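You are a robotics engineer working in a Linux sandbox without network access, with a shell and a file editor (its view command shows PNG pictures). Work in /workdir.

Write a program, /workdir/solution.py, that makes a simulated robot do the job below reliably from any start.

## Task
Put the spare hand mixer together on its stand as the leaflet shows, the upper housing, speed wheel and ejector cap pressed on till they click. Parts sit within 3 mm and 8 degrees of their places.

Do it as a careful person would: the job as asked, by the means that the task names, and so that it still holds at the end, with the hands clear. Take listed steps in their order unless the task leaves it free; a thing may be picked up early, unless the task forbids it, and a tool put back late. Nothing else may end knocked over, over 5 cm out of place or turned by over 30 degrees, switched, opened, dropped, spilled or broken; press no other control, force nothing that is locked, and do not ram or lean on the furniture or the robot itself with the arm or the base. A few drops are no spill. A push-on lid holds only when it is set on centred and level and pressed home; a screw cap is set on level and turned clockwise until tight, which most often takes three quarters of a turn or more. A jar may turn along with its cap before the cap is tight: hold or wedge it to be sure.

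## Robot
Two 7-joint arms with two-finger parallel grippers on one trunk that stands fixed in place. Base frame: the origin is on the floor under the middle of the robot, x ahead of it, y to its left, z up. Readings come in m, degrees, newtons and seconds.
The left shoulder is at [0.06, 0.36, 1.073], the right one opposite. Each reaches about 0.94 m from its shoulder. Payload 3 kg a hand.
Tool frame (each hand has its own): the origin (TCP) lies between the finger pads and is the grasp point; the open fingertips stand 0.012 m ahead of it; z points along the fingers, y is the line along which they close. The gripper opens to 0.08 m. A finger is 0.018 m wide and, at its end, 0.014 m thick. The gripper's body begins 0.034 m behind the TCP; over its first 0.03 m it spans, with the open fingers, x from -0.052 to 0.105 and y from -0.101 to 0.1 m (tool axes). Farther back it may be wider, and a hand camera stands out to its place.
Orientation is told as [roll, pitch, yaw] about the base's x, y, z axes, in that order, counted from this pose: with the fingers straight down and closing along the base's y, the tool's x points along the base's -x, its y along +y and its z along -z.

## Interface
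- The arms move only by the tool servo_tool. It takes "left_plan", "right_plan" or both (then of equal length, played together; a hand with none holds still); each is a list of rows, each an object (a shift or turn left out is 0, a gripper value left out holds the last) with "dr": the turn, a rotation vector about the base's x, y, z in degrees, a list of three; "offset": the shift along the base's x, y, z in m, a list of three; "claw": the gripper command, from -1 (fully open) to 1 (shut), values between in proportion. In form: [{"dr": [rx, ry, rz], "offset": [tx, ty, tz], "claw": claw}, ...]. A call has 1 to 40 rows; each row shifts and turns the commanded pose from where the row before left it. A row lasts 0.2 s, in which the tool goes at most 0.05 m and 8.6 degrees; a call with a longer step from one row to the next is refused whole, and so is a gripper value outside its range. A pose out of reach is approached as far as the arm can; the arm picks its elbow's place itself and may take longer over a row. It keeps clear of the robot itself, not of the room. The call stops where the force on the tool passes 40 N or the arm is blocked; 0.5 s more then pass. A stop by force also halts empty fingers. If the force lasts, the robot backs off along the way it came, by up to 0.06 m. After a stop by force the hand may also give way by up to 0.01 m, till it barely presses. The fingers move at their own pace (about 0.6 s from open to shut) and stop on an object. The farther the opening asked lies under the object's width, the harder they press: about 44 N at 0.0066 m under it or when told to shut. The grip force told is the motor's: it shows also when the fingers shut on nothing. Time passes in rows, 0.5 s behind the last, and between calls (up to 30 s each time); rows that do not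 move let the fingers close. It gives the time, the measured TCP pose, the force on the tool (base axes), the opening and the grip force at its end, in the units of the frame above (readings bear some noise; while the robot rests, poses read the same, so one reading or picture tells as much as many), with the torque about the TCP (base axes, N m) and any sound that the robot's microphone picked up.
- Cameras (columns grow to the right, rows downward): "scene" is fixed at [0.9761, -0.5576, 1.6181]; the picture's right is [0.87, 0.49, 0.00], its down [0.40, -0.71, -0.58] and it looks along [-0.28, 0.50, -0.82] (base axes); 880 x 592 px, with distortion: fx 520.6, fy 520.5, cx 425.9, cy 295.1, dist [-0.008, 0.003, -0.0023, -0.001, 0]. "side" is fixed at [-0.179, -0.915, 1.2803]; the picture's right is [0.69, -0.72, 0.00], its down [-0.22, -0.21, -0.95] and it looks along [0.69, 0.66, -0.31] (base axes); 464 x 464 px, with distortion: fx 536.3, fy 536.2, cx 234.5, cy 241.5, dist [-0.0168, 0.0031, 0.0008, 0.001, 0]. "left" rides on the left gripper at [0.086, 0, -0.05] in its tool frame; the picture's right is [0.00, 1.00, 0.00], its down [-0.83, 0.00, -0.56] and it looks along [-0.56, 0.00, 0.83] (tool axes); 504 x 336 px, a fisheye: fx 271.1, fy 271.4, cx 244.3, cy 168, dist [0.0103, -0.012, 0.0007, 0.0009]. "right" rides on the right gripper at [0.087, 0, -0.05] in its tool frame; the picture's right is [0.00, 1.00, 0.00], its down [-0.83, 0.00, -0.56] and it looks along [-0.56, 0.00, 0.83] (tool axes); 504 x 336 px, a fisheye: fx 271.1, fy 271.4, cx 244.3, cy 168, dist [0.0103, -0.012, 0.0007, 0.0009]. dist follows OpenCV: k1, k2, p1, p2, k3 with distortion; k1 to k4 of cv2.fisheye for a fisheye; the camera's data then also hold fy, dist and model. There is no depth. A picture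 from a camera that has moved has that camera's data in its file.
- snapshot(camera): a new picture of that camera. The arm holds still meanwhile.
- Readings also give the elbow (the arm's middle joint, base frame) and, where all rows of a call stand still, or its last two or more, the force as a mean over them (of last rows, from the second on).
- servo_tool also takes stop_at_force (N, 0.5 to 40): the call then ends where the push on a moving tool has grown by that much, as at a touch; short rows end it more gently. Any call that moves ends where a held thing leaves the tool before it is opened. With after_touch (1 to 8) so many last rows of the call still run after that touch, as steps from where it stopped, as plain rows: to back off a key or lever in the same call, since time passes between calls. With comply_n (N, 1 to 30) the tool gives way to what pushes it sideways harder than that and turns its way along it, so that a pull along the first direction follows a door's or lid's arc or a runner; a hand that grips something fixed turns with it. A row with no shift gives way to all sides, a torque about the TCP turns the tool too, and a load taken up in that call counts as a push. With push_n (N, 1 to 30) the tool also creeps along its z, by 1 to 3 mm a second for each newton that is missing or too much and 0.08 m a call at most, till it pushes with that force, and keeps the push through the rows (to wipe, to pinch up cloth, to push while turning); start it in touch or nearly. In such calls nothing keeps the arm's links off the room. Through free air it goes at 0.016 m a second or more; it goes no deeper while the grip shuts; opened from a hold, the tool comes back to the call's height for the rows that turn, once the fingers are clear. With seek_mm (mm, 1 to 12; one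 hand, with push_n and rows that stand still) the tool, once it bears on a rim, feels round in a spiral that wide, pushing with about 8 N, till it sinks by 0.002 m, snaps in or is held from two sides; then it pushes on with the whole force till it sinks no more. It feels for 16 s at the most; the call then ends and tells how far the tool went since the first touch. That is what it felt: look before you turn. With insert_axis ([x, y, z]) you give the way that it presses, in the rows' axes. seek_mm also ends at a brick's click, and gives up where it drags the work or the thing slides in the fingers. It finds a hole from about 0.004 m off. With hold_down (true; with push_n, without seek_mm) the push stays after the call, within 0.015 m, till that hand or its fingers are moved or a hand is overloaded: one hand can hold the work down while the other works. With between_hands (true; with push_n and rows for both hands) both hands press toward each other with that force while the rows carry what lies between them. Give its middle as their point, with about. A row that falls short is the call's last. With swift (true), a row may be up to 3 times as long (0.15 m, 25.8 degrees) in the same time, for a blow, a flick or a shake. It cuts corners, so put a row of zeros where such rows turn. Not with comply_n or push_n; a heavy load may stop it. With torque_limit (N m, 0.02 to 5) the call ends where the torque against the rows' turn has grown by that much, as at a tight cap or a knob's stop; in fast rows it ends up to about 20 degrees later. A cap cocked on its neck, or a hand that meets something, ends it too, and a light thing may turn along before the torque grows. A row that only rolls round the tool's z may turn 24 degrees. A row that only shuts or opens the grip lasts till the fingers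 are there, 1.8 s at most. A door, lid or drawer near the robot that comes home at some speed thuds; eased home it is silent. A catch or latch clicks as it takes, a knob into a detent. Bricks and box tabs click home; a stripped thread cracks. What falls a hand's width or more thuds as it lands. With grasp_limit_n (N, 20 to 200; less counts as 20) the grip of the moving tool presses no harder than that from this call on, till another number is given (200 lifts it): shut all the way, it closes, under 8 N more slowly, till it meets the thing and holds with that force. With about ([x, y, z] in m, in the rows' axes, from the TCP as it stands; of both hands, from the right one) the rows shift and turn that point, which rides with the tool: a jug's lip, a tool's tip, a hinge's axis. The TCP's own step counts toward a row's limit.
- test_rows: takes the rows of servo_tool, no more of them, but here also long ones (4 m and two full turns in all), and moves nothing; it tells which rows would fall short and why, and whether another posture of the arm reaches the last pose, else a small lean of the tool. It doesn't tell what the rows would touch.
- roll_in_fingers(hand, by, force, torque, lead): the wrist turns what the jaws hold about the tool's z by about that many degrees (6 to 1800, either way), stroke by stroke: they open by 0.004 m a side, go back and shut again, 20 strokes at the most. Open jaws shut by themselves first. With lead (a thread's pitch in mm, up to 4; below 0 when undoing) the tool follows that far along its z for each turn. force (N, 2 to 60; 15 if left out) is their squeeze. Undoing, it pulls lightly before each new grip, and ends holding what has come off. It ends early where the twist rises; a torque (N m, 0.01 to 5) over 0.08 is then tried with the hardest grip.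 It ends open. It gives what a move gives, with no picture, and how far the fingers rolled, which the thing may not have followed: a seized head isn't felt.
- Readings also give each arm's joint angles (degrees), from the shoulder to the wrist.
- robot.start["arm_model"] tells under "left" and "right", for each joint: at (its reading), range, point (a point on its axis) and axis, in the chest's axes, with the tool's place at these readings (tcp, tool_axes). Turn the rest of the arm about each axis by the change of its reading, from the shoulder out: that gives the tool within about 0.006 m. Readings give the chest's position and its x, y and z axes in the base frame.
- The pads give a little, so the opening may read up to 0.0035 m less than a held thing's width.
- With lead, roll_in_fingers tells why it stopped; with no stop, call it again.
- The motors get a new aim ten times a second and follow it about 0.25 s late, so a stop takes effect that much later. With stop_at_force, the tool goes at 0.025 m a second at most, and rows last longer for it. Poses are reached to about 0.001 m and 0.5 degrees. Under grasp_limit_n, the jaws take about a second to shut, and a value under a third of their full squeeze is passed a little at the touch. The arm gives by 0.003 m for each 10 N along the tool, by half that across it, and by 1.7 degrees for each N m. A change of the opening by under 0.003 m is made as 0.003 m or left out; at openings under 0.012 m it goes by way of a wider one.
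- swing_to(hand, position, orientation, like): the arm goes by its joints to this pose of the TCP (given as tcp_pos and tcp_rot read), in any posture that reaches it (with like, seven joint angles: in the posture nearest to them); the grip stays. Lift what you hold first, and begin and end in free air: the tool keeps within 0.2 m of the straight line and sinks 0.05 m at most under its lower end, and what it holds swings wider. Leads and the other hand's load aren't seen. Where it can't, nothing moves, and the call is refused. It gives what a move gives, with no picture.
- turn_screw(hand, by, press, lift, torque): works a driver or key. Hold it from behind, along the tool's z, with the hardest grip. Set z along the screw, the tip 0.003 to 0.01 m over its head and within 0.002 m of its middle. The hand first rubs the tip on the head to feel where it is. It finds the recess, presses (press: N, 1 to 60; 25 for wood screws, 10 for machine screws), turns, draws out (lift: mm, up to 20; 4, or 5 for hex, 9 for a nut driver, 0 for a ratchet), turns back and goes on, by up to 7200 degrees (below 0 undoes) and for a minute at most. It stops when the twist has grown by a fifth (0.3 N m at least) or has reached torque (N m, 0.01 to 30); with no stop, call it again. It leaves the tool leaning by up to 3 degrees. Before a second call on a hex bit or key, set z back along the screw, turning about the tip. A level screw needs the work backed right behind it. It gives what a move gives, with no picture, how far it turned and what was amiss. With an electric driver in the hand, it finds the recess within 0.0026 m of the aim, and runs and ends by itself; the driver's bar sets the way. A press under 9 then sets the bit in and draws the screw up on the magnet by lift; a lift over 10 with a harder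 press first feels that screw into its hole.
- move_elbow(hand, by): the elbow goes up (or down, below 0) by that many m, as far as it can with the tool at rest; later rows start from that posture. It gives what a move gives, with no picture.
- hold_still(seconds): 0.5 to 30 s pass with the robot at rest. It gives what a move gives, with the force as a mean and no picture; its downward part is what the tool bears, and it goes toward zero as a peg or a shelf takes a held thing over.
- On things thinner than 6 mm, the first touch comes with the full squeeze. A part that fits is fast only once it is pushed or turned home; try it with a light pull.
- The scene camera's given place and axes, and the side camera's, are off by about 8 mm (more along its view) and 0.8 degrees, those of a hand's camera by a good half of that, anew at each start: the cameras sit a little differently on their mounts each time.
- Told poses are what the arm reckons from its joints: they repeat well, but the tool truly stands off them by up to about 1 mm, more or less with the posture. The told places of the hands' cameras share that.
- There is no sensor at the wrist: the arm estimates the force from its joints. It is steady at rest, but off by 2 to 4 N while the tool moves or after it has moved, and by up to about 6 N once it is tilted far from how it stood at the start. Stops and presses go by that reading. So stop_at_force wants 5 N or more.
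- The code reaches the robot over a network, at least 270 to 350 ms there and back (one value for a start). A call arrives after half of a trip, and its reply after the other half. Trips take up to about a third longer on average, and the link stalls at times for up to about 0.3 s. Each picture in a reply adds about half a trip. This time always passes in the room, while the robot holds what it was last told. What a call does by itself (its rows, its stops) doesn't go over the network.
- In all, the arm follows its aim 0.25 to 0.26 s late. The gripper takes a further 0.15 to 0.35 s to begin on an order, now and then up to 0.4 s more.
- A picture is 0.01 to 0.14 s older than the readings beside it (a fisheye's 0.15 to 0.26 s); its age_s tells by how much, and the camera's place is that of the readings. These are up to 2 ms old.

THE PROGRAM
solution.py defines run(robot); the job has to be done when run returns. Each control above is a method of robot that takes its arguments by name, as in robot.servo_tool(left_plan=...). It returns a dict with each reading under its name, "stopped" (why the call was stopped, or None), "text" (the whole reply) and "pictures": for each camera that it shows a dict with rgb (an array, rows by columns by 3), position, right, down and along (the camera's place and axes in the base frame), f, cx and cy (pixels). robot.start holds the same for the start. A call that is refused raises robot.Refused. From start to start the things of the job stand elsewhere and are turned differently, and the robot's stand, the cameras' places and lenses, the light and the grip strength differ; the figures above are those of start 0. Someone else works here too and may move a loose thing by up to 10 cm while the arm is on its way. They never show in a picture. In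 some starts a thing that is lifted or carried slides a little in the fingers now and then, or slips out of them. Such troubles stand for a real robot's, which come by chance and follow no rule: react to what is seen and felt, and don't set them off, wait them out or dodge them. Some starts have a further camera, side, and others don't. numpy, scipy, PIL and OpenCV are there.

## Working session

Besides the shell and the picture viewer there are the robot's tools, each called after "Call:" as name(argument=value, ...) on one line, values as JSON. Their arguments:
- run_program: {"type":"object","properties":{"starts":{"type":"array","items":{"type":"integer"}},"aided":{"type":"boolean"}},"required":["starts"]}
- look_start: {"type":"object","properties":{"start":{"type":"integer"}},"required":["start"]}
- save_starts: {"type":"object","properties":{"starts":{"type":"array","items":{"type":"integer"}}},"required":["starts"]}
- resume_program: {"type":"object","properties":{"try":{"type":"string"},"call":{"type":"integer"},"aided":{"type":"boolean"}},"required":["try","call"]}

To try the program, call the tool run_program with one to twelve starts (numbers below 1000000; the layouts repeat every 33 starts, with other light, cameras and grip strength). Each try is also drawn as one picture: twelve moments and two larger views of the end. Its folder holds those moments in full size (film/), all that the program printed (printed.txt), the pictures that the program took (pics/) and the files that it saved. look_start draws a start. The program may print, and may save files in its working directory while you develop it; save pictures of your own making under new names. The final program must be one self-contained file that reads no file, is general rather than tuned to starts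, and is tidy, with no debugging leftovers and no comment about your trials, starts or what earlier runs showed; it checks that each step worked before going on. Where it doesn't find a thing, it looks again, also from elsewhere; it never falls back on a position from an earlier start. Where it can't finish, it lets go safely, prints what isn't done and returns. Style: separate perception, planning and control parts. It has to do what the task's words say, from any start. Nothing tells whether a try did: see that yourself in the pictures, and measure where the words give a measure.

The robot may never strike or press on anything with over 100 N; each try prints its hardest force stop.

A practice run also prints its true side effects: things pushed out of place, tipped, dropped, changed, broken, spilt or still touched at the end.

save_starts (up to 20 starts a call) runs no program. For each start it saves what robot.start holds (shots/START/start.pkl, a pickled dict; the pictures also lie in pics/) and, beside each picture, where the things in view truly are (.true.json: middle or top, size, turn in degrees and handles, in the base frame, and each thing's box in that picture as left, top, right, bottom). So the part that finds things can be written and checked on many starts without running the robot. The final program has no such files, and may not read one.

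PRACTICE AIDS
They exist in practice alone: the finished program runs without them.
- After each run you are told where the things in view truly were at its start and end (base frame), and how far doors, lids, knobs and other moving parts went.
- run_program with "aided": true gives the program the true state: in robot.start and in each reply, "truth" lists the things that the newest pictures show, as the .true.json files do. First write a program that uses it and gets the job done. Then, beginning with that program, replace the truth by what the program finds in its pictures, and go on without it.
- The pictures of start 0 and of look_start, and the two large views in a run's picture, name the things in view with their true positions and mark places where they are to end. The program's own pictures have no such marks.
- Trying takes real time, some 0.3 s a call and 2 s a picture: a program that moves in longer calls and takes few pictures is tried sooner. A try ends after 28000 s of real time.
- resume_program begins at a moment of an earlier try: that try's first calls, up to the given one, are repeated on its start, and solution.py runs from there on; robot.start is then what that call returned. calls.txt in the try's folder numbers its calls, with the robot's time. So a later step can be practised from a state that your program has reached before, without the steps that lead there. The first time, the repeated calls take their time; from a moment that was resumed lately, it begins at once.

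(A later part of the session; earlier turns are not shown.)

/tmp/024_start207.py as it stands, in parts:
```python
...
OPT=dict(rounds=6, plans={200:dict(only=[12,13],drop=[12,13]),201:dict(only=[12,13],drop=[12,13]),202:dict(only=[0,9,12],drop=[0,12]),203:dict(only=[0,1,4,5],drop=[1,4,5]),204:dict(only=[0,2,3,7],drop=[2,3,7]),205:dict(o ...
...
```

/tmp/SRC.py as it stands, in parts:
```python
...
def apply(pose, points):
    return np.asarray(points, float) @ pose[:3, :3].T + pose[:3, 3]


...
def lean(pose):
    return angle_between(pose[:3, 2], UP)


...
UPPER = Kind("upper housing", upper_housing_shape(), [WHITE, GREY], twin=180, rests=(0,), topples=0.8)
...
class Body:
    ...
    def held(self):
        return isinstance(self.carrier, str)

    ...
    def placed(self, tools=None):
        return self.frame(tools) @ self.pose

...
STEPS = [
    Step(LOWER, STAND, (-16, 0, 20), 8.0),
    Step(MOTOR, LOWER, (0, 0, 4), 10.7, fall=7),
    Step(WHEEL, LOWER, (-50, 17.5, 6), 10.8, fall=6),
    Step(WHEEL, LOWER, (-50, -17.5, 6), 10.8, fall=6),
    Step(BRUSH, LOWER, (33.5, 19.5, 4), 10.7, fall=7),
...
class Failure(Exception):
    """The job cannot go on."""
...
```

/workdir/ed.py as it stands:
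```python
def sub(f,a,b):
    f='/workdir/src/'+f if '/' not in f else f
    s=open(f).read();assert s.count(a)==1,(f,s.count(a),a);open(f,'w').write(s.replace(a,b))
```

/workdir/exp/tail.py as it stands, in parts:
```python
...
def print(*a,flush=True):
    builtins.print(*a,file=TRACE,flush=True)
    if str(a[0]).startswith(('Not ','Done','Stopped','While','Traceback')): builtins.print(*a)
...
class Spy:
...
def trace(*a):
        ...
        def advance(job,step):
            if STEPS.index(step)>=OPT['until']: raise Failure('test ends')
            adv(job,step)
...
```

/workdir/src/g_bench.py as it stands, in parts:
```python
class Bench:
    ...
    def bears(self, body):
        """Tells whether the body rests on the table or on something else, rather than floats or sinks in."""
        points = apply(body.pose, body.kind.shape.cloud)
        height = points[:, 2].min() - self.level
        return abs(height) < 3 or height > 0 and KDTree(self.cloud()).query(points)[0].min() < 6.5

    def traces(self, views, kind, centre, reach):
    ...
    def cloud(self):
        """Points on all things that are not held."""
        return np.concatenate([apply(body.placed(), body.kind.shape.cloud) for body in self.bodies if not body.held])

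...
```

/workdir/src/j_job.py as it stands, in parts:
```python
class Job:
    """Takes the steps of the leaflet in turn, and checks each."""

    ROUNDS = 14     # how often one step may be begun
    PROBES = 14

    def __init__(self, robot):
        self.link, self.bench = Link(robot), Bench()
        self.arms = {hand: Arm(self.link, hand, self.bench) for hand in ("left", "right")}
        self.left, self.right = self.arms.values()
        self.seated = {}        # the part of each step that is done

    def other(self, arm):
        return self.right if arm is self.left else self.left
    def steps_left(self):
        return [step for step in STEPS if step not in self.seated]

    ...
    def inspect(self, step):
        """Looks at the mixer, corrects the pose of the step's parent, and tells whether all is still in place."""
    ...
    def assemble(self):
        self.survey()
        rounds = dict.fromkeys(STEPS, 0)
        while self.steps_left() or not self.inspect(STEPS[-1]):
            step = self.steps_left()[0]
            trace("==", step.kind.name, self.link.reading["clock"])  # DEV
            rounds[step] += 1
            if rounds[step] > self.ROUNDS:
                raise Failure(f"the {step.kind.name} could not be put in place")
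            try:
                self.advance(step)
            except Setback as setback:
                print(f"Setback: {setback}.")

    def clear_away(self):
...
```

```bash
cd /workdir && cat src/b_mesh.py src/f_find.py; cat exp/tail.py
```

```text
# ======================================================================================
# Part models
# ======================================================================================


def circle(radius, z, count=20):
    angle = np.arange(count) * 2 * np.pi / count
    return np.c_[radius * np.cos(angle), radius * np.sin(angle), np.full(count, z)]


def rectangle(length, width, z, corner=0.0):
    a, b = length / 2, width / 2
    if corner == 0:
        return np.array([[a, b, z], [-a, b, z], [-a, -b, z], [a, -b, z]], float)
    points = []
    for quarter, (sx, sy) in enumerate([(1, 1), (-1, 1), (-1, -1), (1, -1)]):
        for angle in np.radians(90 * quarter + np.array([0, 45, 90])):
            points.append([sx * (a - corner) + corner * np.cos(angle),
                           sy * (b - corner) + corner * np.sin(angle), z])
    return np.array(points)


def oval(a, b, z, power=4.0, count=48):
    """A superellipse with half axes a and b."""
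    angle = np.arange(count) * 2 * np.pi / count
    c, s = np.cos(angle), np.sin(angle)
    radius = (np.abs(c) ** power + np.abs(s) ** power) ** (-1 / power)
    return np.c_[a * radius * c, b * radius * s, np.full(count, z)]


def thinned(points, cell):
    """The first of the points in each cell of a grid."""
    return points[np.unique(np.round(points / cell), axis=0, return_index=True)[1]]


class Shape:
    """A surface of quadrilaterals, with points along the edges that a camera may see."""

    SHARP = np.cos(np.radians(50))

    def __init__(self, spacing=1.5):
        self.spacing = spacing
        self.quads = np.zeros((0, 4, 3))
        self.samples = np.zeros((0, 14))    # point, tangent, both faces' normals, crease and rim weight
        self.solids = []                    # the corners of each piece

    def loft(self, rings, at=np.eye(4), caps=(True, True), crease=1.0, rim=1.0):
        """Adds the skin over anticlockwise rings, listed up the outside and down the inside."""
        rings = apply(at, np.array(rings))
        after = np.roll(rings, -1, axis=1)
        quads = np.stack([rings[:-1], after[:-1], after[1:], rings[1:]], axis=2)
        normals = unit(np.cross(quads[:, :, 2] - quads[:, :, 0], quads[:, :, 3] - quads[:, :, 1]))
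        axis = np.tile(at[:3, 2], (1, rings.shape[1], 1))
        below = np.concatenate([-axis if caps[0] else normals[:1], normals])
        above = np.concatenate([normals, axis if caps[1] else normals[-1:]])
        self.add_edges(rings, after, below, above, crease, rim)
        self.add_edges(rings[:-1], rings[1:], np.roll(normals, 1, axis=1), normals, crease, rim)
        faces = [self.quads, quads.reshape(-1, 4, 3)]
        for ring, capped in zip((rings[0][::-1], rings[-1]), caps):
            if capped:
                faces.append(np.array([ring[[i, i + 1, -i - 2, -i - 1]] for i in range(len(ring) // 2 - 1)]))
        self.quads = np.concatenate(faces)
        self.solids.append(rings.reshape(-1, 3))
        return self

    def lathe(self, profile, at=np.eye(4), count=20, **options):
        return self.loft([circle(radius, z, count) for radius, z in profile], at, **options)

    def box(self, length, width, low, high, at=np.eye(4), fillet=0.0, **options):
        if fillet == 0:
            return self.loft([rectangle(length, width, z) for z in (low, high)], at, **options)
        steps = [(1.0, 0.0), (0.293, 0.293), (0.0, 1.0)]
        levels = [(inset, low + rise * fillet) for inset, rise in steps]
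        levels += [(inset, high - rise * fillet) for inset, rise in steps[::-1]]
        return self.loft([rectangle(length - 2 * fillet * inset, width - 2 * fillet * inset, z,
                                    fillet * (1.01 - inset)) for inset, z in levels], at, **options)

    def outline(self, ring, at=np.eye(4), weight=1.0):
        """Adds a closed line that is drawn on a face whose normal is the z axis of at."""
        ring = apply(at, ring)
        normal = np.tile(at[:3, 2], (len(ring), 1))
        self.add_edges(ring, np.roll(ring, -1, axis=0), normal, normal, weight, 0.0, drawn=True)
        return self

    def line(self, start, end, normal, weight=1.0):
        """Adds a straight line that is drawn on a face with this normal."""
        start, end, normal = (np.array(v, float) for v in (start, end, normal))
        self.add_edges(start, end, normal, normal, weight, 0.0, drawn=True)
        return self

    def add_edges(self, starts, ends, left, right, crease, rim, drawn=False):
        starts, ends, left, right = (v.reshape(-1, 3) for v in (starts, ends, left, right))
        sharp = drawn | (np.sum(left * right, axis=1) < self.SHARP)
        counts = np.maximum(1, np.round(np.linalg.norm(ends - starts, axis=1) / self.spacing)).astype(int)
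        edge = np.repeat(np.arange(len(counts)), counts)
        along = (np.arange(len(edge)) - np.repeat(np.cumsum(counts) - counts, counts) + 0.5) / counts[edge]
        span = (ends - starts)[edge]
        share = np.minimum(1, np.linalg.norm(span, axis=1) / counts[edge] / self.spacing)
        self.samples = np.concatenate([self.samples, np.c_[
            starts[edge] + along[:, None] * span, unit(span), left[edge], right[edge],
            crease * sharp[edge] * share, rim * share]])

    @cached_property
    def cloud(self):
        """Points on the surface: close together along the edges, wider apart on the faces."""
        points = [self.samples[:, :3], *self.solids]
        for a, b, c, d in self.quads:
            u, v = (np.linspace(0, 1, int(np.linalg.norm(side) / self.spacing / 3) + 2)[1:-1] for side in (b - a, d - a))
            near, far = a + np.outer(u, b - a), d + np.outer(u, c - d)
            points.append((near + v[:, None, None] * (far - near)).reshape(-1, 3))
        points = np.concatenate(points)
        return thinned(points[np.argsort(-points[:, 2])], 2.5)

    @cached_property
    def bounds(self):
        corners = np.concatenate(self.solids)
        return np.array([corners.min(axis=0), corners.max(axis=0)])

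    @cached_property
    def middle(self):
        return self.bounds.mean(axis=0)

    @cached_property
    def radius(self):
        return np.linalg.norm(self.cloud - self.middle, axis=1).max()

    def spans(self, point):
        """Tells whether the point lies over or under this shape."""
        return bool(np.all((point[:2] > self.bounds[0, :2]) & (point[:2] < self.bounds[1, :2])))

    def encloses(self, points):
        """Tells for each point whether it lies well inside this shape."""
        inside = np.all((points > self.bounds[0]) & (points < self.bounds[1]), axis=1)
        for eye in self.middle + 1000 * np.r_[np.eye(3), -np.eye(3)]:
            inside[inside] = self.hides(eye, points[inside], 1.5)
        return inside

    def edges_seen_from(self, eye):
        """Points, tangents, weights and outward directions (zero at creases) of edges that face the eye."""
        point, tangent, left, right = (self.samples[:, i:i + 3] for i in (0, 3, 6, 9))
        a, b = (np.sum(normal * (eye - point), axis=1) > 0 for normal in (left, right))
        weight = np.where(a != b, self.samples[:, 13], self.samples[:, 12] * a)
        keep = weight > 0
        return point[keep], tangent[keep], weight[keep], ((left + right) * (a != b)[:, None])[keep]

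    def hides(self, eye, points, slack=0.6):
        """Tells for each point whether this shape lies between it and the eye."""
        reach = np.linalg.norm(points - eye, axis=1)
        rays = ((points - eye) / reach[:, None]).astype(np.float32)
        if not np.any(np.linalg.norm(np.cross(rays, self.middle - eye), axis=1) < self.radius):
            return np.zeros(len(points), bool)
        quads = self.quads - eye
        normal = np.cross(quads[:, 2] - quads[:, 0], quads[:, 3] - quads[:, 1])
        height = np.sum(normal * quads.mean(axis=1), axis=1)
        quads, normal, height = quads[height < 0], normal[height < 0], height[height < 0]
        sides = np.cross(quads, np.roll(quads, -1, axis=1)).astype(np.float32)
        inside = rays @ sides[:, 0].T <= 0
        for side in (1, 2, 3):
            inside &= rays @ sides[:, side].T <= 0
        ray, face = np.nonzero(inside)
        slope = np.sum(rays[ray] * normal[face], axis=1)
        hit = (slope < 0) & (height[face] > slope * (reach[ray] - slack))
        return np.bincount(ray[hit], minlength=len(points)) > 0


def find_mount(view):
    """Finds how a hand's camera sits on its mount, from the two finger pads in its picture."""
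    camera, reach, guesses = view.camera, 45, []
    for along in range(-15, 16, 3):
        camera.pose = camera.told @ shift(z=along)
        pads = [Edges(view, finger) for finger in view.fingers]
        scores = [pad.scores(reach, by_colour=False) for pad in pads]
        guesses.append((*peak(sum(ndimage.maximum_filter(s, 5) for s in scores)), camera.pose, pads, scores))
    common, _, camera.pose, pads, scores = max(guesses, key=lambda guess: guess[1])
    column, row = common + reach
    for pad, score in zip(pads, scores):
        pad.assume(common + peak(np.pad(score, 3)[row:row + 7, column:column + 7])[0])
    solve(pads, [camera])
    fit([(view, finger) for finger in view.fingers], [camera])


def aligned(view, body, others, reach):
    """The score and the edges of the body under the best shift of the picture by up to reach mm."""
    edges = Edges(view, body, others, most=400)
    pixels = int(np.clip(reach * view.scale(body.centre(view.tools)), 2, MARGIN - 4))
    offset, score = peak(edges.scores(pixels, by_colour=STEEL not in body.kind.colours))
    return score * min(1, 2 * edges.in_sight), edges.assume(offset)


def converge(views, body, others, reach):
    """Shifts the body by up to reach along each axis to where the views agree with it best, and tells the score."""
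    steps = np.stack(np.meshgrid(*(np.linspace(-r, r, 2 * int(r / 1.5) + 1) for r in reach)), axis=-1).reshape(-1, 3)
    total, centre = 0.0, body.centre()
    for view in views:
        edges, shifts = Edges(view, body, others, most=150), view.project(centre + steps) - view.project(centre)
        pixels = int(min(np.abs(shifts).max() + 2, MARGIN - 4))
        scores = ndimage.maximum_filter(edges.scores(pixels, by_colour=STEEL not in body.kind.colours), 4)
        column, row = np.clip(np.round(shifts).astype(int) + pixels, 0, 2 * pixels).T
        total = total + scores[row, column] * min(1, 2 * edges.in_sight) / len(views)
    total -= 0.01 * np.sum((steps / reach) ** 2, axis=1)
    body.pose = body.prior = shift(*steps[np.argmax(total)]) @ body.pose
    return total.max()


def match_all(views, body, others):
    """Fits the body to several views, each of which may be a little off, and tells how like it is."""
    unknowns = [body, *(view.sway for view in views)]
    solve([aligned(view, body, others, max(2, body.kind.shape.radius / 12))[1] for view in views], unknowns)
    fit([(view, body) for view in views], unknowns, others, (4, 3, 2, 2))
    value = likeness(views, body, others)
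    for view in views:
        value *= np.exp(-np.sum(view.sway.pose[:3, 3] ** 2) / 200)
        view.sway.pose = np.eye(4)
    return value


def likeness(views, body, others):
    """How well the views show the body where it is believed to be; nearer and freer views count more."""
    seen = [Edges(view, body, others) for view in views]
    weights = np.array([edges.weights.sum() * edges.in_sight + 1e-6 for edges in seen])
    sight = min(1, 3 * max(edges.in_sight for edges in seen))
    return sight * float(weights @ [edges.likeness() for edges in seen] / weights.sum())


def right_way_up(views, knob):
    """The share of the views of a knob's ends that show the dark bore in its foot, and none in its top."""
    votes = []
    for view, end in product(views, (turn(x=180), shift(z=knob.kind.shape.bounds[1, 2]))):
        face = knob.pose @ end
        if angle_between(face[:3, 2], view.eye - face[:3, 3]) < 65:
            pixels = view.project(apply(face, [[0, 0, 0], *circle(6.5, 0)]))
            middle, *ring = sample(view.tints, pixels[None])[0, :, 2]
            votes.append((middle < np.median(ring) - 0.4) == (end[2, 2] < 0))
    return np.mean(votes) if votes else 1.0


def best_match(view, body, poses, others, reach, keep=3):
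    """Tries the body at these poses, each within reach mm, refines the best and tells how like it is."""
    tried = []
    for body.pose in poses:
        tried.append((*aligned(view, body, others, reach), body.pose))
    results = []
    for _, edges, pose in sorted(tried, key=lambda t: -t[0])[:keep]:
        body.pose = body.prior = pose
        solve([edges], [body])
        fit([(view, body)], [body], others)
        results.append((likeness([view], body, others), body.pose, pose))
    value, body.pose, body.prior = max(results, key=lambda result: result[0])
    return value


def colour_spots(view, kind, level, others):
    """Where patches of the kind's colour and size lie over the table, the clearest first."""
    shape, cell = kind.shape, 2.0
    ground = np.meshgrid(*(np.arange(low, high, cell) for low, high in WORK_AREA.T))
    points = np.dstack([*ground, np.full_like(ground[0], level + min(0.6 * shape.bounds[1, 2], 40))])
    pixels = view.project(points)
    free = 1 - cv2.dilate(view.covered([*others, *view.fingers]), np.ones((5, 5), np.uint8))
    mask = sample(view.coloured(kind.colours[:1]) * free, pixels) * view.shows(pixels)
    width = (12 if kind is MOTOR else min(0.4 * shape.radius, 60)) / cell
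    narrow, wide = (cv2.GaussianBlur(mask, (0, 0), k * width, borderType=cv2.BORDER_CONSTANT) for k in (1, 2))
    response = narrow - 0.8 * wide
    peaks = (response == ndimage.maximum_filter(response, int(3 * width) + 1)) & (response > 0.02)
    return list(points[peaks][np.argsort(-response[peaks])])


def distinct(kind, poses):
    """The poses without those that are much like an earlier one."""
    kept = []
    for pose in poses:
        if not any(kind.alike(pose, other) for other in kept):
            kept.append(pose)
    return kept


def swivelled(kind, rest, spots, level):
    """The poses of a thing that rests on the level in this way, at each spot and turned every way."""
    shape, poses = kind.shape, []
    for yaw in np.arange(0, max(kind.period, 1) if lean(rest) < 1 else 360, np.clip(600 / shape.radius, 6, 20)):
        pose = shift(z=level) @ turn(z=yaw) @ rest
        poses += [shift(*spot[:2] - apply(pose, shape.middle)[:2]) @ pose for spot in spots]
    return poses


def variations(kind, pose, random):
    """The pose turned about the thing's middle: far about each of its axes, and a little in any way."""
    turns = [*(axis * angle for axis in np.eye(3)[:3 if kind.period else 2] for angle in (-90, -45, -20, 20, 45, 90, 180)),
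             *random.normal(size=(8, 3)) * 200 / kind.shape.radius]
    return [pose @ shift(*kind.shape.middle) @ turn(*vector) @ shift(*-kind.shape.middle) for vector in turns]


def recognise(view, kind, spots, level, others):
    """The thing of this kind that best fits one of the spots, standing on the level."""
    poses = swivelled(kind, np.eye(4), spots, level)
    if kind is LEAFLET:
        poses = [pose for pose in poses if pose[0, 1] > 0.7]    # its page faces the robot
    body = Body(kind, np.eye(4), spread=LEANING if kind is BEATER else RESTING)
    return body if poses and best_match(view, body, poses, others, 6 + 0.3 * kind.shape.radius, 5) > 0.2 else None


class ColourVolume:
    """A grid in a box of space that tells where all the views show one of some colours."""

    def __init__(self, views, colours, others, level, low, high, cell):
        self.low, self.cell = np.maximum(low, [*WORK_AREA[0], level - 2 * cell]), cell
        grid = np.stack(np.meshgrid(*map(np.arange, self.low, high, [cell] * 3), indexing="ij"), axis=-1)
        votes = voters = 0
        for view in views:
            mask = view.coloured(colours)
            rivals = [body for body in others if np.sum(view.covered([body]) * (mask - 0.25)) > 0]
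            free = 1 - cv2.dilate(view.covered(rivals + view.fingers), np.ones((5, 5), np.uint8))
            free = (free * view.over_table(level)).astype(np.float32)
            pixels = view.project(grid.reshape(-1, grid.shape[2], 3))
            seen = sample(free, pixels) * view.shows(pixels)
            votes, voters = votes + seen * sample(mask, pixels), voters + seen
        self.values = (votes / np.maximum(voters, 1.7)).reshape(grid.shape[:3]) ** 2
        self.values[grid[..., 2] < level - cell] = 0

    def blurred(self, width):
        return ndimage.gaussian_filter(self.values, width / self.cell, mode="constant")

    def spots(self, width):
        """The middles of the patches of about this width, the clearest first."""
        response = self.blurred(width) - self.blurred(2.5 * width)
        peaks = response == ndimage.maximum_filter(response, int(5 * width / self.cell) | 1)
        peaks &= response > max(0.004, 0.15 * response.max())
        return list(self.low + self.cell * np.argwhere(peaks)[np.argsort(-response[peaks])])

    def poses(self, shape, spot, chains=64):
        """Poses near the spot in which the shape lies best within the colour, the best first."""
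        random, middle = np.random.default_rng(0), shape.cloud.mean(axis=0)
        points = random.permutation(shape.cloud)[:200] - middle
        turns, places = np.tile(np.eye(3), (chains, 1, 1)), np.tile(spot, (chains, 1))
        for width in np.geomspace(3, 0.03, 20):
            values = self.blurred(max(0.6 * self.cell, 0.15 * shape.radius * min(width, 0.6)))
            steps = random.normal(size=(chains, 80, 6)) * width * (np.arange(80) > 0)[:, None]
            twists = Rotation.from_rotvec(steps[..., 3:].reshape(-1, 3)).as_matrix().reshape(chains, 80, 3, 3)
            turns, places = twists @ turns[:, None], places[:, None] + steps[..., :3] * shape.radius * 0.4 / (1 + width)
            cells = (points @ turns.transpose(0, 1, 3, 2) + places[:, :, None] - self.low) / self.cell
            scores = ndimage.map_coordinates(values, cells.reshape(-1, 3).T, order=1).reshape(chains, 80, -1).mean(axis=2)
            turns, places, scores = (v[np.arange(chains), scores.argmax(axis=1)] for v in (turns, places, scores))
        poses = np.tile(np.eye(4), (chains, 1, 1))
        poses[:, :3, :3], poses[:, :3, 3] = turns, places - turns @ middle
        return [poses[i] for i in np.argsort(-scores) if scores[i] > 0.75 * scores.max()]


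# ---- development only ----
import pickle,builtins
TRACE=open('trace.txt','w')
def print(*a,flush=True):
    builtins.print(*a,file=TRACE,flush=True)
    if str(a[0]).startswith(('Not ','Done','Stopped','While','Traceback')): builtins.print(*a)
np.set_printoptions(suppress=True,precision=1,linewidth=220,legacy='1.25')
KIND={'mixer stand':STAND,'drying board':BOARD,'lower mixer housing':LOWER,'upper mixer housing':UPPER,'mixer motor':MOTOR,'worm wheel':WHEEL,'brush holder':BRUSH,'speed switch':SWITCH,'ejector yoke':YOKE,'ejector spring':SPRING,'ejector cap':CAP,'speed wheel':DIAL,'spare beater':BEATER}
class Spy:
    now=None
    def __init__(s,robot):
        s.robot=robot;s.start=robot.start;s.Refused=robot.Refused;s.n=0;s.truth={};s.last=robot.start;s.f=open('log.pkl','wb');s.note('start',{},robot.start);Spy.now=s
    def note(s,name,k,r):
        pickle.dump((name,k,dict(r)),s.f);s.f.flush()
        new={}
        for t in r.get('truth') or []: new.setdefault(t['name'],[]).append(t)
        s.truth.update(new)
        if 'left_tcp_pos' in r: s.last=r
        if name!='start':
            t=r['text']
            if r.get('stopped') and 'as was asked' not in r['stopped']: print(f'    [{s.n}] STOP',r['stopped'][:160])
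            for l in t.split('\n'):
                if l.startswith('heard') or 'out of reach' in l or 'short' in l: print(f'    [{s.n}]',l[:160])
    job=None;plan=None
    def drop(s,k):
        if not OPT.get('drop') or not s.job: return
        if s.plan is None:
            s.rng=np.random.default_rng(int(abs(s.start['left_tcp_pos'][0])*1e5)+OPT.get('seed',0));s.calls={}
            s.plan={i:(0 if s.rng.random()<.2 else 1+(i>11)*int(s.rng.random()<.4)*4,s.rng.random()) for i in range(14) if (i in OPT['drop'] if isinstance(OPT['drop'],list) else s.rng.random()<OPT['drop'])}
        left=s.job.steps_left()
        for h,a in s.job.arms.items():
            rows=k.get(h+'_plan')
            if rows and a.load and left and len(k)==1 and any(any(r.get('offset',[0])) for r in rows):
                i=STEPS.index(left[0]);c=s.calls[i]=s.calls.get(i,-1)+1
                if i in s.plan and c>=s.plan[i][0]:
                    moving=[j for j,r in enumerate(rows) if any(r.get('offset',[0]))];j=moving[int(OPT.get('row',s.plan.pop(i)[1])*len(moving))]
                    rows=[dict(r) for r in rows[:min(j+3,40)]];rows[j]['claw']=1-min(80,a.opening+7)/40;k[h+'_plan']=rows
                    print('    TEST DROP',a.load.kind.name,'call',c,'row',j,'of',len(moving));return True
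    def __getattr__(s,name):
        def call(**k):
            fake=s.drop(k) if name=='servo_tool' else None
            r=getattr(s.robot,name)(**k);s.n+=1
            if fake: r=dict(r);r['stopped']='(test) the held thing left the tool'
            s.note(name,k,r);return r
        return call
def trace(*a):
    out=[];spy=Spy.now
    for x in a:
        if isinstance(x,Body):
            L=Link.__new__(Link);L.reading=spy.last;T=L.tools;c=x.centre(T);P=x.placed(T)
            ts=[t for n,l in spy.truth.items() if KIND.get(n) is x.kind for t in l]
            if ts:
                t=min(ts,key=lambda t:np.linalg.norm(1000*np.array(t['centre'])-c))
                out.append(f"err{(c-1000*np.array(t['centre']))} yaw{wrap(heading(P)-t['yaw'],x.kind.period) if x.kind.period else 0:.0f} lean{lean(P):.0f}/{t.get('tilt')}")
            else: out.append(f'at{c} yaw{heading(P):.0f} lean{lean(P):.0f}')
        elif isinstance(x,(float,np.floating)): out.append(f'{x:.2f}')
        elif isinstance(x,list) and x and isinstance(x[0],(float,np.floating)): out.append(str([round(float(v),2) for v in x]))
        else: out.append(str(x))
    print(f'[{spy.n}]',*out,flush=True)
_run=run
def restore(job,st):
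    K={k.name:k for k in globals().values() if isinstance(k,Kind)}
    B=[Body(K[n],p) for n,p,*_ in st['bodies']]
    for b,(n,p,c,h,*x) in zip(B,st['bodies']): b.carrier=B[c] if isinstance(c,int) else c;b.height=h;b.strayed=bool(x and x[0])
    job.bench.bodies[:]=B;job.bench.level=st['level'];job.seated={STEPS[j]:B[i] for j,i in (st['seated'].items() if 'seated' in st else enumerate(st['done']))}
    job.bench.missing=[Body(K[n],p) for n,p in st.get('missing',[])]
    for a,d in zip(job.arms.values(),st['arms']):
        a.camera.told,a.camera.pose,a.camera.table_tint=d['told'],d['pose'],d['tint'];a.load=None if d['load'] is None else B[d['load']];a.grasp=d['grasp'] and Grasp(*d['grasp'])
def run(robot):
    import os,re
    m=re.search(r'start(\d+)',os.getcwd());OPT.update(OPT.get('plans',{}).get(int(m[1]) if m else getattr(robot,'number',None),{}))
    if OPT.get('only'): OPT['skip']=[i for i in range(14) if i not in OPT['only']]
    Job.ROUNDS=OPT.get('rounds',Job.ROUNDS)
    if OPT.get('skip'):
        Job.steps_left=lambda job:[s for i,s in enumerate(STEPS) if s not in job.seated and i not in OPT['skip']]
    spy=Spy(robot);init=Job.__init__
    def hook(job,*a): init(job,*a);spy.job=job
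    Job.__init__=hook
    if OPT.get('resume'):
        st=pickle.load(open(f'/workdir/states/{OPT["resume"]}.pkl','rb'));spy.start=st['start'];spy.last=st['reading']
        def survey(job): restore(job,st);job.link.reading=st['reading']
        Job.survey=survey
    if OPT.get('high'):
        feel=Arm.feel
        def f(arm,goal,pace=2.0,expected=np.inf):
            h={BEATER:15,SPRING:10,YOKE:6}.get(arm.load.kind,0) if arm.load and expected==np.inf else 0
            return feel(arm,shift(z=h)@goal,pace,expected)+h
        Arm.feel=f
    if OPT.get('drop'):
        OPT.setdefault('skip',[]);asm=Job.assemble;sv=Job.survey
        Job.steps_left=lambda job:[s for i,s in enumerate(STEPS) if s not in job.seated and i not in OPT['skip']]
        def assemble(job):
            while True:
                try: return asm(job)
                except Failure as f:
                    i=STEPS.index(job.steps_left()[0]);print('Not solved:',i,f)
                    if i in(0,9,12,13) or any(a.load for a in job.arms.values()): raise
                    OPT['skip']+=[i]+[8]*(i==7);job.bench.missing.clear();Job.survey=lambda job:None
        Job.assemble=assemble
    if OPT.get('shove'):
        fe=Job.fetch;done=set()
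        def fetch(job,step):
            for p in job.bench.loose(step.kind):
                if p.strayed and lean(p.pose)>20 and step not in done:
                    done.add(step);job.shove(p,job.strategy(step));job.bench.lose(p);raise Setback('test shove')
            return fe(job,step)
        Job.fetch=fetch
    if OPT.get('until'):
        adv=Job.advance
        def advance(job,step):
            if STEPS.index(step)>=OPT['until']: raise Failure('test ends')
            adv(job,step)
        Job.advance=advance
    try: _run(spy)
    except Exception:
        import traceback;print(traceback.format_exc())
```

```bash
cd /workdir && cat > e29.py <<'EOF'
from ed import sub
sub('j_job.py','''    ROUNDS = 14     # how often one step may be begun
    PROBES = 14
''','''    PATIENCE = 1600.0   # the seconds that one step may take
    ROUND = 100.0       # the least that one try at it counts for
    PROBES = 14
''')
sub('j_job.py','''        rounds = dict.fromkeys(STEPS, 0)
        while self.steps_left() or not self.inspect(STEPS[-1]):
            step = self.steps_left()[0]
            trace("==", step.kind.name, self.link.reading["clock"])  # DEV
            rounds[step] += 1
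            if rounds[step] > self.ROUNDS:
                raise Failure(f"the {step.kind.name} could not be put in place")
            try:
                self.advance(step)
            except Setback as setback:
                print(f"Setback: {setback}.")
''','''        spent = dict.fromkeys(STEPS, 0.0)
        while self.steps_left() or not self.inspect(STEPS[-1]):
            step, begun = self.steps_left()[0], self.link.reading["clock"]
            trace("==", step.kind.name, self.link.reading["clock"])  # DEV
            if spent[step] >= self.PATIENCE:
                raise Failure(f"the {step.kind.name} could not be put in place")
            try:
                self.advance(step)
            except Setback as setback:
                print(f"Setback: {setback}.")
            spent[step] += max(self.ROUND, self.link.reading["clock"] - begun)
''')
sub('exp/tail.py',"    Job.ROUNDS=OPT.get('rounds',Job.ROUNDS)\n","    Job.PATIENCE=OPT.get('patience',Job.PATIENCE)\n")
sub('g_bench.py','''        return abs(height) < 3 or height > 0 and KDTree(self.cloud()).query(points)[0].min() < 6.5
''','''        supports = self.cloud(but=UPPER if lean(body.pose) > 30 else None)      # nothing stays lying on its dome
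        return abs(height) < 3 or height > 0 and KDTree(supports).query(points)[0].min() < 6.5
''')
sub('g_bench.py','''    def cloud(self):
        """Points on all things that are not held."""
        return np.concatenate([apply(body.placed(), body.kind.shape.cloud) for body in self.bodies if not body.held])
''','''    def cloud(self, but=None):
        """Points on all things that are not held, but those of one kind."""
        return np.concatenate([apply(body.placed(), body.kind.shape.cloud)
                               for body in self.bodies if not body.held and body.kind is not but])
''')
EOF
python e29.py; cat er.py; cat chain.py; cat v4.py; ls
```

```text
"""er.py [kinds] [tags]: retrieval against the truth"""
from cs import *
from multiprocessing import Pool
def right(b,V):
    e,t=err(b,V);l=lean(b.pose)
    if b.kind in(SPRING,BRUSH): l,t=min(l,180-l),min(t,180-t)
    return np.linalg.norm(e)<(6 if b.kind is not BEATER else 8) and abs(l-t)<12
def one(c):
    bench,V,(kind,spot,guesses)=setup(c);t0=time.time()
    there=any(KIND.get(t['name']) is kind and np.linalg.norm(1000*np.array(t['centre'])-spot)<kind.shape.radius*1.2+8 and all(np.linalg.norm(1000*np.array(t['centre'])-b.centre())>8 for b in bench.all(kind)) for v in V for t in v.truth)
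    value,b=bench.retrieve(V,kind,spot,guesses);ok=right(b,V)
    good=max([t[0] for t in bench.trials if right(t[1],V)],default=0);bad=max([(t[0],lean(t[1].pose)) for t in bench.trials if not right(t[1],V) and not kind.alike(t[1].pose,b.pose) or not ok],default=(0,0))
    pickle.dump([(t[0],t[1].pose,right(t[1],V)) for t in bench.trials],open(f'/tmp/trials_{tag(c)}.pkl','wb'))
    e,t=err(b,V)
    return kind.name,f"{tag(c)}{'' if ok else ' none' if not there else ' WRONG'} {good:.2f}/{bad[0]:.2f}"+('' if ok and good>bad[0]+.06 or not there else f'(lean {lean(b.pose):.0f}/{t} rival {bad[1]:.0f})'),time.time()-t0
if __name__=='__main__':
    kinds=sys.argv[1].split(',') if len(sys.argv)>1 and sys.argv[1] else None
    C=[c for c in select('retrieve',kinds) if not(c['run']=='025_start340' and c['n'][-1]>494) and(len(sys.argv)<3 or tag(c) in sys.argv[2].split(','))];R=Pool(2).map(one,C,1)
    for k in dict.fromkeys(r[0] for r in R): print(k,'%.0fs:'%np.mean([r[2] for r in R if r[0]==k]),' | '.join(r[1] for r in R if r[0]==k))
"""offline: plan the regrasp chain for a fallen part. usage: chain.py STEPIDX,.. N [v]"""
from dev import *
RUNS='021_start2 022_start105 022_start112 022_start123 021_start5 022_start107 022_start122 022_start102'.split()
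def setup(run,idx):
    job=state_job(run+'_12');B=job.bench
    for s in STEPS[:idx]:
        p=B.loose(s.kind)[0];p.pose=B.goal(s);job.note_seated(s,p)
    return job
def lies(kind):
    W=kind.ways_to_lie()
    if kind in(MOTOR,SWITCH,CAP,DIAL): W.append(kind.laid(turn(y=180)))
    if kind is UPPER: W+=[kind.laid(turn(x=a)) for a in (113,-113)]
    return W
def chain(job,step,part,log):
    B=job.bench
    for r in range(6):
        t=time.time();S=job.strategy(step);h,c=S.taking(part)
        if c.cost==np.inf:
            h,sh=S.shoving(part);log.append('NOGRASP %.0fs'%(time.time()-t))
            if not sh: return None
            log.append(f'shove{sh.cost:.0f} d{(apply(sh.outcome,part.kind.shape.middle)-part.centre())[:2].round()} a{heading(sh.outcome@inverse(part.pose)):.0f}');part.pose=sh.outcome;continue
        log.append(f'{h[0]}:{c.grasp.use}{c.cost:.0f} t{angle_between(c.tool[:3,2],-UP)*np.sign(-c.tool[2,0]):.0f}')
        if c.grasp.use in(TO_SEAT,TO_PASS): return r
        arm=job.arms[h];part.pose,part.carrier=inverse(c.tool)@part.pose,h
        near=c.tool[:2,3] if part.kind is not BEATER else MEETING_PLACE
        d=arm.planner.put_down(part,c.grasp,near,S.outlook)
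        if d.cost==np.inf: log.append('NOROOM');return None
        P=d.tool@part.pose;part.carrier=None;k=part.kind
        rest=min(k.rests+(180,),key=lambda x:abs(x-lean(P)))
        log.append(f'>lean{lean(P):.0f} f{d.fall:.1f} {time.time()-t:.0f}s')
        Q=turn(*unit(np.cross(UP,P[:3,2]))*(rest-lean(P)))@P;Q[:3,3]=P[:3,3];part.pose=k.laid(Q,B.level)
    return None
if __name__=='__main__':
  rng=np.random.default_rng(int(sys.argv[3]) if len(sys.argv)>3 else 0)
  for idx in map(int,sys.argv[1].split(',')):
    step=STEPS[idx];k=step.kind
    for w,rest in enumerate(lies(k)):
        if lean(rest)<1: continue
        for n in range(int(sys.argv[2])):
            job=setup(RUNS[rng.integers(8)],idx);B=job.bench;part=B.loose(k)[0];c0=part.centre();B.bodies.remove(part);T=KDTree(B.cloud()[:,:2])
            for _ in range(500):
                c=c0[:2]+((B.goal(step)[:2,3] if k is not BEATER else [690,40])-c0[:2])*rng.random()*(1.3 if k is BEATER else .7)+rng.normal(size=2)*50
                P=shift(*c,740)@turn(z=rng.random()*360)@rest;pts=apply(P,k.shape.cloud)
                if T.query(pts[:,:2])[0].min()>4 and pts[:,0].min()>560 and not any(b.kind.shape.spans(apply(inverse(b.placed()),pts[0])) for b in B.all(BOARD)+B.all(STAND)): break
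            part.pose,part.height,part.strayed=P,None,True;B.bodies.append(part);log=[]
            r=chain(job,step,part,log);print(k.name,f'lean{lean(rest):.0f} w{w}',c.round(),'=>',r,' '.join(log),flush=True)
"""discover against the truth"""
from cs import *
from multiprocessing import Pool
def one(c):
    bench,V,(kind,)=setup(c)[0],*setup(c)[1:]
    t0=time.time();b=bench.discover(V,kind)
    if b is None: return kind.name,tag(c),None,bench.dbg,time.time()-t0
    e,t=err(b,V);ts=[t for v in V for t in v.truth if KIND.get(t['name']) is kind]
    dy=0
    if ts and kind.period:
        t=min(ts,key=lambda t:np.linalg.norm(1000*np.array(t['centre'])-b.centre()));dy=wrap(heading(b.pose)-t['yaw'],kind.period)
    return kind.name,tag(c),(np.linalg.norm(e[:2]),dy),bench.dbg,time.time()-t0
if __name__=='__main__':
    kinds=sys.argv[1].split(',') if len(sys.argv)>1 and sys.argv[1] else None
    C=select('discover',kinds);R=Pool(2).map(one,C,4)
    for k in dict.fromkeys(r[0] for r in R):
        r=[x for x in R if x[0]==k];ok=[x for x in r if x[2]]
        print(f'{k:15s} n{len(r)} %.1fs'%np.mean([x[4] for x in r]),'like %.2f/%.2f'%(min(x[3][0] for x in ok),np.median([x[3][0] for x in ok])),'margin %.2f'%min([x[3][0]-x[3][1] for x in ok if len(x[3])>1 and k not in('worm wheel','brush holder','beater')]+[1]),*[f'{x[1]} NONE{x[3][:2]}' for x in r if not x[2]],*[f'{x[1]}({x[2][0]:.0f},{x[2][1]:.0f})' for x in ok if x[2][0]>(5 if k not in('stand','drying board') else 25) or abs(x[2][1])>10])
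__pycache__
cal.py
cap.py
chain.py
cs.py
dev.py
e29.py
ed.py
er.py
ev.py
exp
kin.py
m9.pkl
mk
mkcases.py
mount15l.pkl
mount15r.pkl
mounts.pkl
old
oracle.py
p1.py
p2.py
pics
q1.py
r1.py
r2.py
replay.py
runs
s1.py
sb.sh
shots
solution.py
src
start0
states
t1.py
t2.py
t3.py
t4.py
t5.py
t6.py
t7.py
t8.py
t9.py
tools_v.py
tr.sh
trace.txt
u1.py
u2.py
u3.py
u4.py
u5.py
u6.py
u7.py
u8.py
u9.py
v1.py
v2.py
v3.py
v4.py
v5.py
v6.py
v7.py
v8.py
view
w1.py
w10.py
w2.py
w3.py
w4.py
w5.py
w6.py
w7.py
w8.py
w9.py
xlib.py
```

```bash
cd /workdir && export OMP_NUM_THREADS=1 OPENBLAS_NUM_THREADS=1; cat v7.py; cat cs.py | head -60; cat ev.py | head -50; time python v4.py "upper housing"
```

```text
from cs import *
def planners(run,bench):
    start=pickle.load(open(f'runs/{run}/log.pkl','rb'))[2]
    chest=shift(*1000*np.array(start['chest position']));chest[:3,:3]=np.transpose(start['chest axes'])
    return {h:Planner(bench,Linkage(start['arm_model'][h],chest)) for h in('left','right')}
if __name__=='__main__':
  for run,n0,idx in (('025_start334',129,5),('025_start347',232,9)):
    c=[c for c in cases(run) if c['f']=='refind' and c['n'][0]>n0][0]
    bench,V,A=setup(c);PP=planners(run,bench);S=Strategy(bench,PP,STEPS[idx]);part=A[0];print(part.kind.name,part.centre(),heading(part.pose))
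    print([(b.kind.name,round(KDTree(apply(b.placed(),b.kind.shape.cloud)).query(apply(part.pose,part.kind.shape.cloud))[0].min())) for b in bench.bodies if np.linalg.norm(b.centre()-part.centre())<170])
    h,ch=S.taking(part,1);print(h,ch.cost)
    if ch.cost<np.inf: print(PP[h].linkage.solve([ch.tool]),S.sequels[h](ch.grasp),ch.grasp[1:])
    else:
        P=PP['right'];R=P.reachable([Choice(g.cost,part.pose@s@g.pose,g) for g in GRASPS[part.kind] for s in part.kind.spins]);print(len(R),[(round(c.cost),round(S.sequels['right'](c.grasp),0),round(P.appraise_taking(part,c).cost,0)) for c in sorted(R,key=lambda c:c.cost)[:12]])
"""offline perception cases"""
from dev import *
import replay,os,functools
K={k.name:k for k in list(globals().values()) if isinstance(k,Kind)}
@functools.lru_cache(1)
def getlog(run): return replay.log(run)
def cases(run):
    f=open(f'runs/{run}/cases.pkl','rb');C=[]
    while True:
        try: c=pickle.load(f);c['run']=run;C.append(c)
        except Exception: return C
def runs(pat=''): return [r for r in sorted(os.listdir('runs')) if pat in r and os.path.exists(f'runs/{r}/cases.pkl')]
def kindname(c):
    a=c['args'][0];return c['st']['bodies'][a[1]][0] if a[0]=='body' else a[1]
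def setup(c):
    st=c['st'];bench=Bench();bench.level=st['level']
    B=[Body(K[n],p) for n,p,*_ in st['bodies']]
    for b,(n,p,ca,h,s) in zip(B,st['bodies']): b.carrier=B[ca] if isinstance(ca,int) else ca;b.height=h;b.strayed=s
    bench.bodies=B;bench.missing=[Body(K[n],p) for n,p in st['missing']];V=[]
    for n,(told,pose,tint) in zip(c['n'],c['cams']):
        h,r,rd=pickle.load(open(f"runs/{c['run']}/shots/{n}.pkl",'rb'))
        cam=Camera(r['pictures'][h],h);cam.told,cam.pose,cam.table_tint=told,pose,tint
        v=View(r['pictures'][h],cam,rd_tools(rd),1000*rd[h+'_gripper_width']);v.truth=r.get('truth') or [];v.rgb=r['pictures'][h]['rgb'];v.n=n;V.append(v)
    A=[B[a[1]] if a[0]=='body' else Body(K[a[1]],a[2]) if a[0]=='loose' else K[a[1]] if a[0]=='kind' else a[1] for a in c['args']]
    return bench,V,A
def err(b,V):
    T=V[-1].tools;c=b.centre(T);ts=[t for v in V for t in v.truth if KIND.get(t['name']) is b.kind]
    if not ts: return np.full(3,np.nan),np.nan
    t=min(ts,key=lambda t:np.linalg.norm(1000*np.array(t['centre'])-c));return c-1000*np.array(t['centre']),t.get('tilt',0)
def crop(v,c,r,k):
    p=v.project(np.array([c],float))[0];R=int(r*v.scale(np.array(c,float)))
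    x,y=p.round().astype(int);im=np.pad(v.rgb,((300,300),(300,300),(0,0)))[y+300-R:y+300+R,x+300-R:x+300+R]
    im=cv2.resize(bright(im,.8),(k,k),interpolation=cv2.INTER_CUBIC);return np.ascontiguousarray(im[::-1,::-1])
def split(run):
    if os.path.exists(f'runs/{run}/shots'): return
    os.makedirs(f'runs/{run}/shots');rd=None
    for n,(name,k,r) in enumerate(replay.log(run)):
        if 'left_tcp_pos' in r: rd={a:b for a,b in r.items() if a.startswith(('left_','right_'))}
        if name=='snapshot': pickle.dump((k['camera'],dict(pictures={k['camera']:r['pictures'][k['camera']]},truth=r.get('truth')),rd),open(f'runs/{run}/shots/{n}.pkl','wb'))
def select(f=None,kind=None,by=None,pat=''):
    out=[]
    for run in runs(pat):
        split(run);out+=[c for c in cases(run) if (not f or c['f']==f) and (not kind or kindname(c) in kind) and (not by or c['by'] in by) and 0 not in c['n'] and c['n']]
    return out
def tag(c): return f"{c['run'][1:3]}_{c['run'][9:]}:{c['n'][-1]}"
"""ev.py FUNCTION [by] [kinds]: errors of single-view fits"""
from cs import *
from multiprocessing import Pool
def one(c):
    bench,V,A=setup(c);b=A[0];e0,_=err(b,V);bench.dbg=[0.]
    if c['f']=='refit_held':
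        if hasattr(bench,'held_test'): bench.held_test(V[0],*A)
        else: bench.refit_held(V[0],*A)
    else: getattr(bench,c['f'])(V[0],*A)
    e,t=err(b,V);return kindname(c),tag(c),e0,e,max(bench.dbg) if c['f']=='refind' else bench.dbg[0],b.strayed
if __name__=='__main__':
    f=sys.argv[1];by=sys.argv[2].split(',') if len(sys.argv)>2 and sys.argv[2] else None;kinds=sys.argv[3].split(',') if len(sys.argv)>3 else None
    C=select(f,kinds,by,os.environ.get('PAT','026'));R=Pool(2).map(one,C)
    for k in dict.fromkeys(r[0] for r in R):
        r=[x for x in R if x[0]==k and np.isfinite(x[3][0]) and np.linalg.norm(x[2])<15]
        if not r: continue
        E=np.array([x[3] for x in r]);E0=np.array([x[2] for x in r]);v=np.array([x[4] for x in r]);v=v[v>0] if (v>0).any() else v
        print(f'{k:15s} n{len(r):3d} before',np.sqrt((E0**2).mean(0)).round(1),'after',np.sqrt((E**2).mean(0)).round(1),'mean',E.mean(0).round(1),'like %.2f/%.2f'%(v.min(),np.median(v)),*[f'{x[1]}{x[3].round(1)}' for x in r if np.linalg.norm(x[3])>3.2][:4])
upper housing   n54 6.2s like 0.64/0.72 margin 0.00
real	3m5.608s
user	5m34.980s
sys	0m3.201s
```

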